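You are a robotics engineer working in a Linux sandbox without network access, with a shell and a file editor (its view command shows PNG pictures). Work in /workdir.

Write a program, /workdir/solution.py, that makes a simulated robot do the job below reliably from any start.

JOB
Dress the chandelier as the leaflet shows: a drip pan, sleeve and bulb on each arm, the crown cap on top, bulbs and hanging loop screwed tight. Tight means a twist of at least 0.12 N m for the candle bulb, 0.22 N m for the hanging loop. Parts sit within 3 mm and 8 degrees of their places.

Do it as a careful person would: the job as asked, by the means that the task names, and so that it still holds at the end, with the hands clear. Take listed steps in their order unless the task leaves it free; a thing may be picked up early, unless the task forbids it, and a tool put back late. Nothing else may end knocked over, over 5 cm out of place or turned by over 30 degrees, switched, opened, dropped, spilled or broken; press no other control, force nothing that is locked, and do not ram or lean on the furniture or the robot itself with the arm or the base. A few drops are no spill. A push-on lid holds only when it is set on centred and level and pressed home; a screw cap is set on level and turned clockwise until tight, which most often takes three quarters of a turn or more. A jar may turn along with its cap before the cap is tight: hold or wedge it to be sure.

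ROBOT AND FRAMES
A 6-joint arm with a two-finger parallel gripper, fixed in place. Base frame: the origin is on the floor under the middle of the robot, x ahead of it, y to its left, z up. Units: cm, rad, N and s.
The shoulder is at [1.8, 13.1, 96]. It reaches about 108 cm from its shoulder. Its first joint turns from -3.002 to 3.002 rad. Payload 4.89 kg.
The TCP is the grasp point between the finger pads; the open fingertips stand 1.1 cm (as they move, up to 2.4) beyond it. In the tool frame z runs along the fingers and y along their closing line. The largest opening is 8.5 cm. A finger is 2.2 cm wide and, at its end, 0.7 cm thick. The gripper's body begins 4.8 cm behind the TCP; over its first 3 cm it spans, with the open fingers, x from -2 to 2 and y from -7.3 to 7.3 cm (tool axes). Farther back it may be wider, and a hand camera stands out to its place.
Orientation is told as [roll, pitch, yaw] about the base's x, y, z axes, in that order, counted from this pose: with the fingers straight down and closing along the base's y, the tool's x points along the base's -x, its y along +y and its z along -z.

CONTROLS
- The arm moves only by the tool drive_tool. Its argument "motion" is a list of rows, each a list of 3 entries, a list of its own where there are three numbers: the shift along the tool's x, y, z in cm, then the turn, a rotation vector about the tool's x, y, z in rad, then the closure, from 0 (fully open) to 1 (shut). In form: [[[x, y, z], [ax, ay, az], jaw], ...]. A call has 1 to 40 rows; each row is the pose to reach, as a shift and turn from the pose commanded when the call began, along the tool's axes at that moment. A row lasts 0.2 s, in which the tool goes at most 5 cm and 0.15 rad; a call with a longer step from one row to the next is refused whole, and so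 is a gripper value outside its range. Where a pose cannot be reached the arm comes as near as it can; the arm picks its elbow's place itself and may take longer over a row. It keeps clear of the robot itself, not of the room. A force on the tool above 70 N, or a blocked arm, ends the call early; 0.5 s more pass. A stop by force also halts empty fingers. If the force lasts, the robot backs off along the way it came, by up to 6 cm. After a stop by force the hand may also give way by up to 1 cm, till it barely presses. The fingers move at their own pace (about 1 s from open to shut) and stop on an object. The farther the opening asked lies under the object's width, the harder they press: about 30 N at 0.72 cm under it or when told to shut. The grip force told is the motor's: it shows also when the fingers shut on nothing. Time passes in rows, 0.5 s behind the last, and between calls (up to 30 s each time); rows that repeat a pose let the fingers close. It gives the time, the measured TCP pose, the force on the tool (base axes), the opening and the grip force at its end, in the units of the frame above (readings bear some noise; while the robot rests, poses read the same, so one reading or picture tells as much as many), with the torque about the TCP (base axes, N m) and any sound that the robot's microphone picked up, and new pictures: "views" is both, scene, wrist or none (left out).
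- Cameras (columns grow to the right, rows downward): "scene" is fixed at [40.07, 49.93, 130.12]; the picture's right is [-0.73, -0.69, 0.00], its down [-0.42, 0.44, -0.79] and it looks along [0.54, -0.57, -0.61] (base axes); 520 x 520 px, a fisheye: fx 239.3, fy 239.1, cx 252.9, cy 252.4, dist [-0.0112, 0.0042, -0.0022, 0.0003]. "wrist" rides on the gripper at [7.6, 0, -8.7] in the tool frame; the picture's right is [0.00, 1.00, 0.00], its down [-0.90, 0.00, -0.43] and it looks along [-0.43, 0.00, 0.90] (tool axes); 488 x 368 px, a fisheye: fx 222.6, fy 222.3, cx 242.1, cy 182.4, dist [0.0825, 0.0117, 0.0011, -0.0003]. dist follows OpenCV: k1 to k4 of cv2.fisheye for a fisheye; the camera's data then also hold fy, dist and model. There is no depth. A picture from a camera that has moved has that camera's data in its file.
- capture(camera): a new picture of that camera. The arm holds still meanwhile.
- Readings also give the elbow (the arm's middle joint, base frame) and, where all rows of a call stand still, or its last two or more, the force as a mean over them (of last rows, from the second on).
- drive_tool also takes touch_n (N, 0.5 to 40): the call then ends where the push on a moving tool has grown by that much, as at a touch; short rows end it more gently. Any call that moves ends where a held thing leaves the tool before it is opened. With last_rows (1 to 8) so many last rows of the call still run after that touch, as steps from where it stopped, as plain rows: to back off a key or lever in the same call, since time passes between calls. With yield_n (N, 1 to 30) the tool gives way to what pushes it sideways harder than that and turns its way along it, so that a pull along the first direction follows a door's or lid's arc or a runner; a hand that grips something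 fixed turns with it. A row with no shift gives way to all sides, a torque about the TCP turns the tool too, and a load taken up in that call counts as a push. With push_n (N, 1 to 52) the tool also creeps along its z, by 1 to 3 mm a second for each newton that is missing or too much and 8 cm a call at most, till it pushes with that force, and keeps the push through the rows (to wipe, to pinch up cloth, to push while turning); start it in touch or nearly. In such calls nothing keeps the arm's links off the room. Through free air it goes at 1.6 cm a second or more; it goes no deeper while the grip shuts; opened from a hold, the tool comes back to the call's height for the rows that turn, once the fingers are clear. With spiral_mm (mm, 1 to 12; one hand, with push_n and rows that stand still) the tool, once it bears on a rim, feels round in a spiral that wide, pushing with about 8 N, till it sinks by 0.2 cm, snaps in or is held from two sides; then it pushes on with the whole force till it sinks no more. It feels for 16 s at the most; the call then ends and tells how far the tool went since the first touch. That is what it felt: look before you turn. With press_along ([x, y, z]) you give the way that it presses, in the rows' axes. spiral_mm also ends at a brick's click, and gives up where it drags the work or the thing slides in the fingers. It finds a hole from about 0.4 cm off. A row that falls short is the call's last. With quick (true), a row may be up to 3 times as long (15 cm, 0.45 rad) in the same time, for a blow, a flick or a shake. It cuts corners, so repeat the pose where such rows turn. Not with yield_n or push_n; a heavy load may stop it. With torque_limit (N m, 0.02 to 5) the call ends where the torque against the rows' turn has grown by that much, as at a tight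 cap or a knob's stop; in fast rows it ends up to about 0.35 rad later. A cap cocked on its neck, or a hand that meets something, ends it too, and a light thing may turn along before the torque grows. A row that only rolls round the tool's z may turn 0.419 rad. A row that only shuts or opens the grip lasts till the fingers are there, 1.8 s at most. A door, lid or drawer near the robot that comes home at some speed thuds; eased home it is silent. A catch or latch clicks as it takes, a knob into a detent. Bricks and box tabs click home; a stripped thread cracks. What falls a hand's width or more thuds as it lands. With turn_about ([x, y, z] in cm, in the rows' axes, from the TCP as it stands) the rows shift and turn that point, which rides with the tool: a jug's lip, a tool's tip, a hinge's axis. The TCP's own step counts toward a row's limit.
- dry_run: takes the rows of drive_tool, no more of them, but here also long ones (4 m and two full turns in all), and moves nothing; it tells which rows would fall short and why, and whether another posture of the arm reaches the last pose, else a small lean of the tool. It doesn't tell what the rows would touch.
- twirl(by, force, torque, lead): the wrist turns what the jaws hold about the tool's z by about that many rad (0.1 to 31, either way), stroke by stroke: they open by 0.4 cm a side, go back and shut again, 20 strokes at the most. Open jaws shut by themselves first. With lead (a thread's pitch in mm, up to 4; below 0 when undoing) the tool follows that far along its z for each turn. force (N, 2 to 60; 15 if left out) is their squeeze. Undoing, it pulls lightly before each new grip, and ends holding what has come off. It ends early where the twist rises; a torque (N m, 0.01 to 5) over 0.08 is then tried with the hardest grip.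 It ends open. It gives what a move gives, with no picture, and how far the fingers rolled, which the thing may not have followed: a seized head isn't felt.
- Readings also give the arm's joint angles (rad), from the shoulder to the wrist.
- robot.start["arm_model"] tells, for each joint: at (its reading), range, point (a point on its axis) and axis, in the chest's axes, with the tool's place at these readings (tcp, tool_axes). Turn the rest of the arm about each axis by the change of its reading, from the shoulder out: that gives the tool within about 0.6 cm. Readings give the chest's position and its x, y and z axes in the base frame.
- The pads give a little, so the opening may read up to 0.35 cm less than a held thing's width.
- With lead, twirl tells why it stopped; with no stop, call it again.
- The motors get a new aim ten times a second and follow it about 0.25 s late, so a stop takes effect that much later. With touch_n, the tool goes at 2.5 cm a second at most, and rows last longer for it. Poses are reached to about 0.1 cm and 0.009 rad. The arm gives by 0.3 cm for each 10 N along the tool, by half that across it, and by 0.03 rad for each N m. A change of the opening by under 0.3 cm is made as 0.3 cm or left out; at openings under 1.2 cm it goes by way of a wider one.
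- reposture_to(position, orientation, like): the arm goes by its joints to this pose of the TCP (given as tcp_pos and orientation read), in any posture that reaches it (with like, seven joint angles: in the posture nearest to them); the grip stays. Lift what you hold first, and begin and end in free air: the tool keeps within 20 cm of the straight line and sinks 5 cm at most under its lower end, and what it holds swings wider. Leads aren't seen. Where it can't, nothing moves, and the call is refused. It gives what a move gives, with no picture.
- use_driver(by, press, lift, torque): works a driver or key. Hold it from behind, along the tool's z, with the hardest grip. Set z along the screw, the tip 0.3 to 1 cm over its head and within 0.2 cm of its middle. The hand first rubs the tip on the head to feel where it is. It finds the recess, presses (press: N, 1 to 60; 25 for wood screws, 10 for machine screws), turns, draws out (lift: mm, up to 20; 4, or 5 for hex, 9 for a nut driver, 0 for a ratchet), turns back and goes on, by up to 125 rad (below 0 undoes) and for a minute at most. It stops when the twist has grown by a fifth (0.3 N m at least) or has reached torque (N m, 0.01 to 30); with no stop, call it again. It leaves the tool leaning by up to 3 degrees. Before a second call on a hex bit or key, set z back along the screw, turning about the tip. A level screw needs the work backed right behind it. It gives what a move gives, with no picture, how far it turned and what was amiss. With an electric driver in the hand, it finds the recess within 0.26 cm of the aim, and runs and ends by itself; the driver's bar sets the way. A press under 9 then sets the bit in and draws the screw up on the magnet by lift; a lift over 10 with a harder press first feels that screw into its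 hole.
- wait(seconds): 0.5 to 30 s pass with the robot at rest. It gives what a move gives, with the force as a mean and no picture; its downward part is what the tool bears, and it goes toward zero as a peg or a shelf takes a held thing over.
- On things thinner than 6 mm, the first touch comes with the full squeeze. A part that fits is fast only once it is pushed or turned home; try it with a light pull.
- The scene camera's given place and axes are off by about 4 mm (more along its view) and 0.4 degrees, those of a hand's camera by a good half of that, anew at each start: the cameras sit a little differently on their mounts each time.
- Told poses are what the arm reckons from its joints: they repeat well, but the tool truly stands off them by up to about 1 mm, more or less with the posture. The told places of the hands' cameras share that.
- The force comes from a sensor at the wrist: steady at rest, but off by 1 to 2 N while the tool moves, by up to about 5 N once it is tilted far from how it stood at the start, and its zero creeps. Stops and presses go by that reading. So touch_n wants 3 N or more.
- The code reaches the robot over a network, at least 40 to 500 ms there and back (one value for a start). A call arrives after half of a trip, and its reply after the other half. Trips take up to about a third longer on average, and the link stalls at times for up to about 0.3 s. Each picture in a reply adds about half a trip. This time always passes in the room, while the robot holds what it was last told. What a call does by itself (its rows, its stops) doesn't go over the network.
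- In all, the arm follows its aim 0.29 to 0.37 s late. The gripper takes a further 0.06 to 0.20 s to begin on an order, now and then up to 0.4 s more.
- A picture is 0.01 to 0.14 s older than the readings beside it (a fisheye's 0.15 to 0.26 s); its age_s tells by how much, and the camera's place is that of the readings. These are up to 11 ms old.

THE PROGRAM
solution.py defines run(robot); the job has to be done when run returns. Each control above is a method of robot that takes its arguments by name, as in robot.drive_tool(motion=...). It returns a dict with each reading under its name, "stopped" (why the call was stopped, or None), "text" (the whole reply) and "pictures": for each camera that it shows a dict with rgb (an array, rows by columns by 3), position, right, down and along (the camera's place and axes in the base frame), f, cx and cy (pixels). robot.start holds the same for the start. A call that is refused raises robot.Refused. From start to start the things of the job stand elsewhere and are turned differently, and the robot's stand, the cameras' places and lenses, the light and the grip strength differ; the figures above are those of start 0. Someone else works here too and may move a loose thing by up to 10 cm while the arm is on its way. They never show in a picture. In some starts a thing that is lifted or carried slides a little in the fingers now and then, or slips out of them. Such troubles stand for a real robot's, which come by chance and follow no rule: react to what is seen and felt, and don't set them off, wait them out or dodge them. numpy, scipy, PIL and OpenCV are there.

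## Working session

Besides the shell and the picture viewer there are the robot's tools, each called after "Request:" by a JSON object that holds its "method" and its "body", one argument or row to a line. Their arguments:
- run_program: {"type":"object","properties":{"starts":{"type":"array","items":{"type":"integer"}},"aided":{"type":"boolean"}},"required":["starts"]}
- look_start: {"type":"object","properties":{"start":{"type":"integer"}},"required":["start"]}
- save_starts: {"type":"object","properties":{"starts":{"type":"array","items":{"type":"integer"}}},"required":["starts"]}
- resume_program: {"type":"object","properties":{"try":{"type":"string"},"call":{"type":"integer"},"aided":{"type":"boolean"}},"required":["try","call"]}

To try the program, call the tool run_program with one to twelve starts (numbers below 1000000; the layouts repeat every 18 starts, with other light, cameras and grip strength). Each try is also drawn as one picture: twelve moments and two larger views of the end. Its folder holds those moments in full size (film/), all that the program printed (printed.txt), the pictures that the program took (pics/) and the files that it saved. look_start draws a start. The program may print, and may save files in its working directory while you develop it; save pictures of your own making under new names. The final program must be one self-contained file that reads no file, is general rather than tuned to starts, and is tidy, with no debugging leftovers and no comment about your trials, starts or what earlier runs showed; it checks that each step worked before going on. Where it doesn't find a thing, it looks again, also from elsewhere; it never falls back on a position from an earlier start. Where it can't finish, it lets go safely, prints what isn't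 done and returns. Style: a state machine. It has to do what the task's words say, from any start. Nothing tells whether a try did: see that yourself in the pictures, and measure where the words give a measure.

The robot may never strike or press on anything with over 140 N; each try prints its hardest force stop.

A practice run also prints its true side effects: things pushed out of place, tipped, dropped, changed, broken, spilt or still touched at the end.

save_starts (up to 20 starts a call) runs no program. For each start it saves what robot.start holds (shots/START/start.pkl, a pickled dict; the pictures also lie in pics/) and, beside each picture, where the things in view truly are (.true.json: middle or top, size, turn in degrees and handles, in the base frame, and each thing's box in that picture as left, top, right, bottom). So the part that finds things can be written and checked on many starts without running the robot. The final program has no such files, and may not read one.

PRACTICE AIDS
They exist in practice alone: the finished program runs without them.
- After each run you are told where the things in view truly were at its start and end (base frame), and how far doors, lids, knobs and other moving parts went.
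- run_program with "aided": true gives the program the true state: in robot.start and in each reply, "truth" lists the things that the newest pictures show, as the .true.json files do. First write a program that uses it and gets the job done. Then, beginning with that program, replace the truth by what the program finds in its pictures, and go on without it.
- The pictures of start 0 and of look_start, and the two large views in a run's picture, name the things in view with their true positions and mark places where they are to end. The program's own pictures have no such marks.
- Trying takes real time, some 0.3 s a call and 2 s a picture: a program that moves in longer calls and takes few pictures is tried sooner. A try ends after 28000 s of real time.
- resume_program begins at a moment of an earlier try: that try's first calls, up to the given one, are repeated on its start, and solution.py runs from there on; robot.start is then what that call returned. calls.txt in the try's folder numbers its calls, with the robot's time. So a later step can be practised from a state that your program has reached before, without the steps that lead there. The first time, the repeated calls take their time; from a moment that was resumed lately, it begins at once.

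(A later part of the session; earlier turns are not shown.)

```bash
cd /workdir/dev; ls; wc -l src/*; md5sum ../solution.py solution_042.py
```

```text
a1.py
base.py
build.sh
bundle.py
c1.py
cam.py
drops.py
e1.py
e10.py
e11.py
e12.py
e13.py
e14.py
e15.py
e16.py
e17.py
e2.py
e3.py
e4.py
e5.py
e6.py
e7.py
e8.py
e9.py
e_survey.py
ed.py
f1.py
f2.py
f3.py
f4.py
f5.py
f6.py
f7.py
g1.py
g2.py
g3.py
g4.py
g5.py
g6.py
h1.py
h2.py
inhand.py
k1.py
k2.py
k3.py
k4.py
k5.py
kin.py
lib.py
lint.py
m.png
m2.png
mis.py
mock0.py
mont.py
n1.py
o1.txt
o2.txt
odd.py
p0.py
p1.py
p2.py
p3.py
p4.py
p5.py
p6.py
p7.py
par.sh
patch.py
patch2.py
patch3.py
patch4.py
patch5.py
pics.py
probe.py
q1.py
q10.py
q11.py
q12.py
q2.py
q3.py
q4.py
q5.py
q6.py
q7.py
q8.py
q9.py
r1.py
r2.py
r3.py
r4.py
r5.py
r6.py
r7.py
r8.py
rec.py
s1.py
s1.txt
s2.py
s2.txt
sc.py
sc2.py
sheet.py
sheet_scene0.png
sheet_scene1.png
sheet_wrist0.png
sheet_wrist1.png
shots.py
slips.py
solution_033.py
solution_035.py
solution_037.py
solution_042.py
src
src_021
src_025
src_027
src_028
src_029
src_031
src_033
src_035
src_037
src_042
st1.py
survey_prog.py
synth.py
t.py
t1.py
t2.py
t3.py
t4.py
t5.py
t6.py
t7.py
tidy1.py
tm.py
truth.py
v1.py
w.sh
   178 src/10_head.py
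    40 src/20_hand.py
   155 src/30_shapes.py
   225 src/40_view.py
   254 src/50_world.py
   433 src/55_plan.py
    74 src/60_arm.py
   455 src/70_job.py
  1814 total
578a452974d2b52cbcddfdde7ee95a70  ../solution.py
578a452974d2b52cbcddfdde7ee95a70  solution_042.py
```

```bash
cd /workdir/dev; cat src/10_head.py src/20_hand.py src/30_shapes.py
```

```text
"""Dresses a four-light chandelier: drip pans, sleeves, bulbs, crown cap, hanging loop, in the leaflet's order.

The wrist camera surveys the table and calibrates itself on the chandelier. Each part is then measured, picked,
measured again in the hand, put on and checked; bulbs and loop are turned until the wrist feels them tight.
Lengths are in cm, angles in rad, all in the base frame unless a name says otherwise.
"""
import copy
import itertools
import math
from collections import namedtuple
from dataclasses import dataclass, field

import cv2
import numpy as np
from scipy.spatial import cKDTree
from scipy.spatial.transform import Rotation

UP = np.array([0., 0., 1.])
TABLE = 74.0


# ---------------------------------------------------------------- geometry

def unit(v):
    return v / np.linalg.norm(v, axis=-1, keepdims=True)


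def heading(angle):
    return np.array([math.cos(angle), math.sin(angle), 0.])


def bearing(v):
    return math.atan2(v[1], v[0])


def turn(vector):
    return Rotation.from_rotvec(vector).as_matrix()


def turn_of(matrix):
    return Rotation.from_matrix(matrix).as_rotvec()


def axes(z, x):
    """The frame with this z axis whose x axis is nearest to x."""
    z = unit(np.asarray(z, float))
    x = unit(x - z * (x @ z))
    return np.column_stack([x, np.cross(z, x), z])


def shortest_turn(a, b):
    """The rotation that takes direction a to direction b."""
    normal = np.cross(a, b)
    sine = np.linalg.norm(normal)
    return turn(normal / max(sine, 1e-9) * math.atan2(sine, a @ b))


def hand_axes(azimuth, tilt=0., roll=0.):
    """Tool axes: the camera looks toward azimuth, the fingers swing that way by tilt, and the jaws slope by roll."""
    angles = np.stack(np.broadcast_arrays(roll, -tilt, azimuth), -1)
    return Rotation.from_euler('xyz', angles).as_matrix() * (-1, 1, -1)


class Pose(namedtuple('Pose', 'p R')):
    """A place p and axes R (as columns), or a whole array of them."""

    @staticmethod
    def stack(poses):
        return Pose(np.array([a.p for a in poses]), np.array([a.R for a in poses]))

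    def at(self, index):
        return Pose(self.p[index], self.R[index])

    def __mul__(self, other):
        return Pose(self.p + (self.R @ other.p[..., None])[..., 0], self.R @ other.R)

    def inverse(self):
        return Pose(-self.R.T @ self.p, self.R.T)

    def apply(self, points):
        return points @ self.R.T + self.p

    def moved(self, shift):
        p = self.p + shift
        return Pose(p, np.broadcast_to(self.R, p.shape + (3,)).copy())

    def turned(self, rotation, about):
        return Pose(about + rotation @ (self.p - about), rotation @ self.R)

    def blend(self, other, share):
        return Pose(self.p + share * (other.p - self.p), self.R @ turn(share * turn_of(self.R.T @ other.R)))

    def gap(self, other):
        """Distance and angle to another pose."""
        return np.linalg.norm(other.p - self.p), np.linalg.norm(turn_of(self.R.T @ other.R))


def along(poses, step, angle):
    """The straight legs between poses, cut into pieces no longer than step and angle; without the first pose."""
    cut = []
    for a, b in zip(poses, poses[1:]):
        distance, swing = a.gap(b)
        n = max(1, math.ceil(distance / step), math.ceil(swing / angle))
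        cut += [a.blend(b, i / n) for i in range(1, n)] + [b]
    return cut


class Kinematics:
    """Closed-form model of the six-joint arm, sized from the robot's own description."""
    LIVE = [0, 1, 3, 4, 5, 6]
    # The number and radius of the spheres along upper arm, elbow, forearm and the three wrist housings.
    LINKS = [(6, 7.), (2, 7.), (13, 6.4), (5, 4.7), (6, 4.7), (6, 4.5)]
    RADII = np.concatenate([[radius] * count for count, radius in LINKS])
    NEAR_HAND = np.s_[17:23]        # those of them that the hand and its camera can fold back onto

    def __init__(self, start):
        model = start['arm_model']
        point, axis = np.array(model['point'])[self.LIVE], np.array(model['axis'])[self.LIVE]
        self.low, self.high = np.array(model['range'])[self.LIVE].T
        self.origin = np.array(start['chest position']) + point[0]

        def across(v):
            return np.linalg.norm(v - axis[1] * (v @ axis[1]))
        wrist = point[4] + axis[4] * ((point[5] - point[4]) @ axis[4])
        self.upper, self.fore = across(point[2] - point[1]), across(point[3] - point[2])
        self.side = (wrist - point[0]) @ axis[1]
        self.link = across(wrist - point[3])
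        self.hand = np.linalg.norm(np.array(model['tcp']) - wrist)

    def chain(self, q):
        """For joint angles (n, 6): the tool's poses, and the centres (n, m, 3) of the spheres that enclose the arm."""
        zero = np.zeros(len(q))
        out = np.stack([np.cos(q[:, 0]), np.sin(q[:, 0]), zero], 1)
        side = np.stack([-out[:, 1], out[:, 0], zero], 1)

        def lean(a):
            return out * np.sin(a)[:, None] + UP * np.cos(a)[:, None]
        pitch = q[:, 1] + q[:, 2] - q[:, 3]
        elbow = self.origin + self.upper * lean(q[:, 1])
        end = elbow + self.fore * lean(q[:, 1] + q[:, 2])
        link = lean(pitch + np.pi / 2)
        knee = end + self.side * side
        wrist = knee + self.link * link
        z = lean(pitch + np.pi) * np.sin(q[:, 4:5]) + side * np.cos(q[:, 4:5])
        x = -link * np.cos(q[:, 5:]) - np.cross(z, link) * np.sin(q[:, 5:])
        links = [((self.origin + elbow) / 2 + 13.8 * side, elbow + 13.8 * side), (elbow + 10 * side, elbow + 4 * side),
                 (elbow + .6 * side, end + .6 * side + 1.4 * unit(end - elbow)), (end, knee),
                 (knee - 3.5 * link, wrist), (wrist - 3.5 * z, wrist + 12 * z)]
        centres = np.hstack([np.linspace(a, b, count, axis=1) for (a, b), (count, _) in zip(links, self.LINKS)])
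        return Pose(wrist + self.hand * z, np.stack([x, np.cross(z, x), z], 2)), centres

    def solve(self, poses):
        """Joint angles (n, 6) for poses, and how far (rad) each stays from limits and singular postures."""
        p, R = poses.p.reshape(-1, 3), poses.R.reshape(-1, 3, 3)
        x, z = R[:, :, 0], R[:, :, 2]
        w = p - self.hand * z - self.origin
        flat = np.maximum(np.hypot(w[:, 0], w[:, 1]), self.side + 1e-6)
        q1 = np.arctan2(w[:, 1], w[:, 0]) - np.arcsin(self.side / flat)
        out = np.stack([np.cos(q1), np.sin(q1), 0 * q1], 1)
        q5 = np.arccos(np.clip(z[:, 1] * out[:, 0] - z[:, 0] * out[:, 1], -1, 1))
        pitch = np.arctan2(-(z * out).sum(1), -z[:, 2])
        link = out * np.cos(pitch)[:, None] - UP * np.sin(pitch)[:, None]
        q6 = np.arctan2(-(x * np.cross(z, link)).sum(1), -(x * link).sum(1))
        w = w - self.link * link
        r, h = (w * out).sum(1), w[:, 2]
        bend = (r * r + h * h - self.upper ** 2 - self.fore ** 2) / (2 * self.upper * self.fore)
        q3 = np.arccos(np.clip(bend, -1, 1))
        q2 = np.arctan2(r, h) - np.arctan2(self.fore * np.sin(q3), self.upper + self.fore * np.cos(q3))
        q = np.stack([q1, q2, q3, q2 + q3 - pitch, q5, q6], 1)
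        slack = np.minimum(q - self.low, self.high - q).min(1) - .04
        return q, np.minimum.reduce([slack, q3 - .15, 2.55 - q3, q5 - .35, np.pi - .35 - q5])

    def outward(self, point):
        """The azimuth in which the arm points when the hand is over this point."""
        w = point[:2] - self.origin[:2]
        return bearing(w) - math.asin(min(1., self.side / np.linalg.norm(w)))


# ---------------------------------------------------------------- the hand

OPEN = 8.5
PAD = 1.1           # half the width of a finger pad


def fingertip(opening):
    """How far the fingertips stand beyond the TCP; the linkage pushes them out as it closes."""
    return math.sqrt(5.71 ** 2 - (opening / 2 - .54) ** 2) - 3.19


def hand_boxes(opening):
    """Boxes (n, 2, 3: low and high corner) that enclose the gripper and its camera, in the tool frame."""
    h, tip = opening / 2, fingertip(opening)
    wide = 6.4 + .12 * opening
    finger = [[(-PAD, h, tip - 1.6), (PAD, h + .8, tip)],
              [(-1.3, h, tip - 4.2), (1.3, h + 1.45, tip - 1.6)],
              [(-2, h, -4.8), (2, h + 3.2, tip - 4)],
              [(-1.45, h, -4.8), (1.45, (h + 3.2 + wide) / 2, -3.1)]]
    mirrored = [[(a[0], -b[1], a[2]), (b[0], -a[1], b[2])] for a, b in finger]
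    body = [[(-2, -h - 2.8, -9.9), (2, h + 2.8, -4.8)],
            [(-1.45, -wide, -9.9), (1.45, wide, -4.8)],
            [(-5.9, -2.2, -12.8), (3.3, 2.2, -6.4)],
            [(3.3, -1., -13.2), (7., 1., -10.5)],
            [(6.3, -1.6, -12.2), (10.2, 1.6, -8.2)]]
    return np.array(finger + mirrored + body)


def hand_gap(poses, opening, spheres):
    """How far the hand stays from some spheres in each of a row of poses, up to a few cm."""
    gap, boxes, middles = np.full(len(poses.p), 3.), hand_boxes(opening), poses.p - 4 * poses.R[:, :, 2]
    spheres = spheres[((spheres[:, :3] > middles.min(0) - 17) & (spheres[:, :3] < middles.max(0) + 17)).all(1)]
    local = np.float32(spheres[:, :3]) @ np.float32(poses.R) - np.float32(poses.p[:, None] @ poses.R)
    x, y, z = local[..., 0], local[..., 1], local[..., 2]
    pose, sphere = np.nonzero((abs(x - 2) < 11) & (abs(y) < 10.5) & (abs(z + 5.5) < 11))
    x, y, z = (abs(v[pose, sphere] - np.float32((low + high) / 2)[:, None]) - np.float32((high - low) / 2)[:, None]
               for v, (low, high) in zip((x, y, z), boxes.T))
    outside = np.sqrt(np.maximum(x, 0) ** 2 + np.maximum(y, 0) ** 2 + np.maximum(z, 0) ** 2)
    np.minimum.at(gap, pose, (outside + np.minimum(np.maximum(np.maximum(x, y), z), 0)).min(0) - spheres[sphere, 3])
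    return gap
# ---------------------------------------------------------------- the things

def lathe(*profile, at=(0, 0)):
    """Points on the surface of revolution with these (radius, height) corners."""
    a = np.linspace(0, 2 * np.pi, 40, endpoint=False)
    return np.vstack([np.column_stack([at[0] + r * np.cos(a), at[1] + r * np.sin(a), 0 * a + z]) for r, z in profile])


def corners(low, high):
    return np.array(list(itertools.product(*zip(low, high))), float)


def hoop(radius, z, size, n):
    """Spheres (rows of x, y, z, radius) round a level circle."""
    return np.array([[*(radius * heading(2 * np.pi * i / n))[:2], z, size] for i in range(n)])


def beads(*path):
    """Overlapping spheres along a path of (x, y, z, radius)."""
    path = np.array(path, float)
    return np.vstack([np.linspace(a, b, 2 + int(np.linalg.norm((b - a)[:3]) / min(a[3], b[3])), endpoint=False)
                      for a, b in zip(path, path[1:])] + [path[-1:]])


def slab(length, width, top, size):
    """Spheres that fill a plate up to its top."""
    x, y = (np.linspace(size * .8 - s / 2, s / 2 - size * .8, round(s / size / 1.3)) for s in (length, width))
    return np.array([[a, b, top - size * .85, size] for a in x for b in y])


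def placed(pose, spheres):
    return np.column_stack([pose.apply(spheres[:, :3]), spheres[:, 3]])


def fourfold(spheres):
    return np.vstack([placed(Pose(np.zeros(3), turn(UP * i * np.pi / 2)), spheres) for i in range(4)])


# A shape has convex pieces, each with its colour, for its outline; spheres for clearance; and its ways of resting.
# A part's own z is its axis, and its origin is the end that goes on first.
@dataclass(eq=False)
class Shape:
    name: str
    pieces: list
    spheres: np.ndarray
    rests: list = field(default_factory=list)


UPRIGHT = Pose(np.zeros(3), np.eye(3))


def upside_down(height):
    return Pose(UP * height, turn([np.pi, 0, 0]))


def lying(middle, height, droop=0.):
    """Resting along x, with the axis at this height at its middle."""
    R = turn([0, np.pi / 2 + droop, 0]) @ turn(UP * np.pi / 2)
    return Pose(UP * height - R @ (UP * middle), R)


GLASS = [(.9, 2.2), (1.42, 3.3), (1.68, 4.3), (1.74, 5.15), (1.66, 6.1), (1.42, 7.2), (.92, 8.5), (.28, 9.6), (.1, 9.7)]
RING = placed(Pose(UP * 3.9, turn([np.pi / 2, 0, 0])), hoop(1.695, 0, .385, 32))
BALL = np.array([heading(i * 2.4) * math.sqrt(1 - z * z) + UP * z for i, z in enumerate(np.linspace(-1, 1, 60))])

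PAN = Shape('drip pan', [('bronze', lathe((1.9, 0), (2.81, .75), (2.81, 1.6)))],
            np.vstack([hoop(2.4, 1.2, .45, 24), hoop(1.6, .55, .5, 14)]), [UPRIGHT, upside_down(1.6)])
SLEEVE = Shape('candle sleeve', [('pale', lathe((1.26, 0), (1.26, 7.12)))],
               np.vstack([beads((0, 0, 1.2, 1.28), (0, 0, 5.9, 1.28)), hoop(.9, 6.8, .38, 10), hoop(.9, .3, .38, 10)]),
               [UPRIGHT, lying(3.55, 1.2)])
BULB = Shape('candle bulb', [('white', lathe(*GLASS)), ('white', lathe((.85, 1.5), (.9, 2.3))),
                             ('pale', lathe((.25, 0), (.53, .4), (.53, 1.6)))],
             beads((0, 0, .5, .58), (0, 0, 1.3, .6), (0, 0, 2.2, 1.05), (0, 0, 3.5, 1.45), (0, 0, 5.15, 1.75),
                   (0, 0, 7, 1.42), (0, 0, 8.4, .92), (0, 0, 9.3, .42)), [lying(4.85, 1.73)])
CAP = Shape('crown cap', [('bronze', lathe((2.38, 0), (2.38, .91), (.9, 1.5)))],
            np.vstack([hoop(1.98, .48, .47, 20), hoop(1.1, .9, .55, 10)]), [UPRIGHT, upside_down(1.5)])
LOOP = Shape('hanging loop', [('pale', lathe((1.4, 0), (1.4, .9), (1.15, 1.55), (.7, 2.2))),
                              ('pale', (RING[:, None, :3] + .385 * BALL).reshape(-1, 3))],
             np.vstack([RING, hoop(.97, .45, .47, 10), [[0, 0, 1.15, 1.2]]]), [lying(3., 1., .227), UPRIGHT])
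ORDER = [PAN] * 4 + [SLEEVE] * 4 + [BULB] * 4 + [CAP, LOOP]

SOCKET_RADIUS, SOCKET_TOP, STUD_TOP = 14., 15.88, 25.92
SOCKET = Shape('socket', [('dark', lathe((.9, 8.78), (.9, SOCKET_TOP)))],
               np.vstack([beads((0, 0, 9.4, .95), (0, 0, SOCKET_TOP - .9, .95)), hoop(.6, SOCKET_TOP - .3, .35, 8)]))
STUD = Shape('stud', [('brass', lathe((.47, 23.3), (.47, STUD_TOP)))],
             beads((0, 0, 23.5, .5), (0, 0, STUD_TOP - .4, .5)))
SOCKETS = Shape('sockets', [('dark', SOCKET.pieces[0][1] + SOCKET_RADIUS * heading(i * np.pi / 2)) for i in range(4)],
                fourfold(SOCKET.spheres + (SOCKET_RADIUS, 0, 0, 0)))
DIAGONAL = Pose(np.zeros(3), turn(UP * np.pi / 4))
ARM = [(2.4, 6), (3.4, 7), (4.65, 7.3), (5.7, 6.55), (8.2, 4), (9.5, 3), (11, 2.6), (12.5, 3.05), (13.4, 4.2),
       (14, 6.3), (14, 8)]
WIRE = [(7.4, 4.9), (6.5, 7.85), (5.9, 11.1), (5.4, 18.1), (4.9, 20.4), (3.75, 21.7), (2.3, 22.1)]
BRANCH = np.vstack([beads(*((r, 0, z, .48) for r, z in ARM)), beads(*((r, 0, z, .45) for r, z in WIRE)),
                    hoop(.8, 8.4, .45, 8) + (SOCKET_RADIUS, 0, 0, 0), [[6.9, 0, .75, .58]]])
STEM = np.vstack([beads((0, 0, 1, 1.7), (0, 0, 6, 2.1)), hoop(2, 7.4, .7, 14), beads((0, 0, 8, .9), (0, 0, 21, .9)),
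                  hoop(1.3, 22.5, .85, 10), hoop(1.3, 21.6, .85, 10)])
FOOT = Shape('foot', [('dark', DIAGONAL.apply(corners((-6, -6, 0), (6, 6, .6))))],
             placed(DIAGONAL, slab(12, 12, .85, .6)))
CHANDELIER = Shape('chandelier', SOCKETS.pieces + STUD.pieces + FOOT.pieces,
                   np.vstack([SOCKETS.spheres, STUD.spheres, fourfold(BRANCH), STEM, FOOT.spheres]))

BLOCK = Shape('bulb block', [('wood', corners((-14, -3, 0), (14, 3, 2.6)))],
              np.vstack([slab(28, 6, 2.6, .65), slab(28, 6, 1.4, .65)]))
BOARD = Shape('peg board', [('wood', corners((-14, -3, 0), (14, 3, 1.2)))],
              np.vstack([slab(28, 6, 1.2, .65)] + [[[x, 0, 2.1, .75]] for x in (-11, -3.65, 3.65, 11)]))
LEANING = Pose(np.array([0, 9.1, 12.7]), turn([.947, 0, 0]))
LEAFLET = Shape('leaflet', [('white', LEANING.apply(corners((-20.9, -15.6, -.1), (20.9, 15.6, 0)))),
                            ('white', corners((-20.9, 0, 0), (20.9, 18.2, .1)))],
                np.vstack([placed(LEANING, slab(42.4, 31.8, .4, 1.4)), beads((-20, 2, 0, 1.3), (-20, 17.5, 0, 1.3)),
                           beads((20, 2, 0, 1.3), (20, 17.5, 0, 1.3))]))


def station(height, tilt=0.):
    return Pose(UP * height, turn([tilt, 0, 0]))


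# A grip closes across the z axis of a frame in the part, centred on its origin unless aside says otherwise. Its pitch,
# in degrees, is the angle between the fingers and this axis, positive with the camera low: best, least and greatest.
# Skew is how many degrees the pads may be off parallel to it.
# A part goes onto the chandelier only in a firm grip; the others serve to move it out of a corner.
Grip = namedtuple('Grip', 'frame width best least most firm skew aside', defaults=(False, 0., 0.))
EYE = station(3.9, -1.798)
GRIPS = {PAN: [Grip(station(1.3), 5.55, 0, 0, 48, True), Grip(station(.4, np.pi), 5.55, 45, 0, 50)],
         SLEEVE: [Grip(station(6.), 2.5, 10, 0, 150, True, 7), Grip(station(4.4), 2.5, 45, 30, 150, True, 7)],
         BULB: [Grip(station(5.15), 3.45, 45, 0, 150, True), Grip(station(7.2), 3.3, 90, 25, 150),
                Grip(station(3.2), 3.3, 90, 25, 150), Grip(station(.3), 1.3, 90, 60, 155)],
         CAP: [Grip(station(.7), 4.7, 0, 0, 30, True), Grip(station(.9), 4.7, 30, 30, 55),
               Grip(station(.3, np.pi), 4.7, 48, 0, 55)],
         LOOP: [Grip(station(.7), 2.6, 68, 60, 155, True), Grip(station(.3), 2.8, 110, 60, 160, skew=15),
                Grip(EYE, 4.15, 0, 0, 30), Grip(EYE, 1.45, 0, 0, 30, aside=1.4), Grip(EYE, 1.45, 0, 0, 30, aside=-1.4)]}
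# A loop that stands on its nut is taken from above, with its ring between the fingers; on the stud also from the side.
STRADDLES = [Grip(station(.7), 2.6, 15, 0, 45, True), GRIPS[LOOP][0]]
# A sleeve is taken by its very end, straight or slanting, to lengthen the hand.
HOOKS = [Grip(station(6.9), 2.5, pitch, abs(pitch) - 15, abs(pitch) + 15) for pitch in (0, 40, -40, 70, -70)]

# An upturned part topples right way up when it is set on edge, tilted by no more than this.
TOPPLES = {PAN: 1.32, CAP: 1.05}

# How a part is mounted: what shows of its post; and the heights of its origin above the table where it meets the
# post, below which it is surely on, where it comes to rest, and where it ends.
Mount = namedtuple('Mount', 'post entry caught rest home')
SLEEVED = Shape('sleeved socket', [('pale', lathe((1.26, 9.4), (1.26, 16.27)))], SOCKET.spheres)
CAPPED = Shape('capped stud', STUD.pieces + [('bronze', CAP.pieces[0][1] + UP * 23.27)], STUD.spheres)
MOUNTS = {PAN: Mount(SOCKET, SOCKET_TOP, 13., 8.8, 8.8),
          SLEEVE: Mount(SOCKET, SOCKET_TOP, 12.5, 9.15, 9.15),
          BULB: Mount(SLEEVED, 16.3, 15.95, 15.55, 14.85),
          CAP: Mount(STUD, STUD_TOP, 23.9, 23.27, 23.27),
          LOOP: Mount(CAPPED, STUD_TOP, 25.78, 25.6, 24.7)}

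# How a part is screwed: the height on it that the fingertips reach down to, its width there, the openings that hold
# and clear it, the hand's tilts in degrees, the thread's lead per turn, and the twist in N m that it is given.
Thread = namedtuple('Thread', 'height width holding clearing tilts lead twist')
NOTCHES = 144       # steps of the hand in one turn
THREADS = {BULB: Thread(3.9, 3.45, 2.8, 5., (0, 8, 16, 24, 32, 40), .25, .19),
           LOOP: Thread(2.75, .77, 0., 5.5, (0,), .15, .38)}
```

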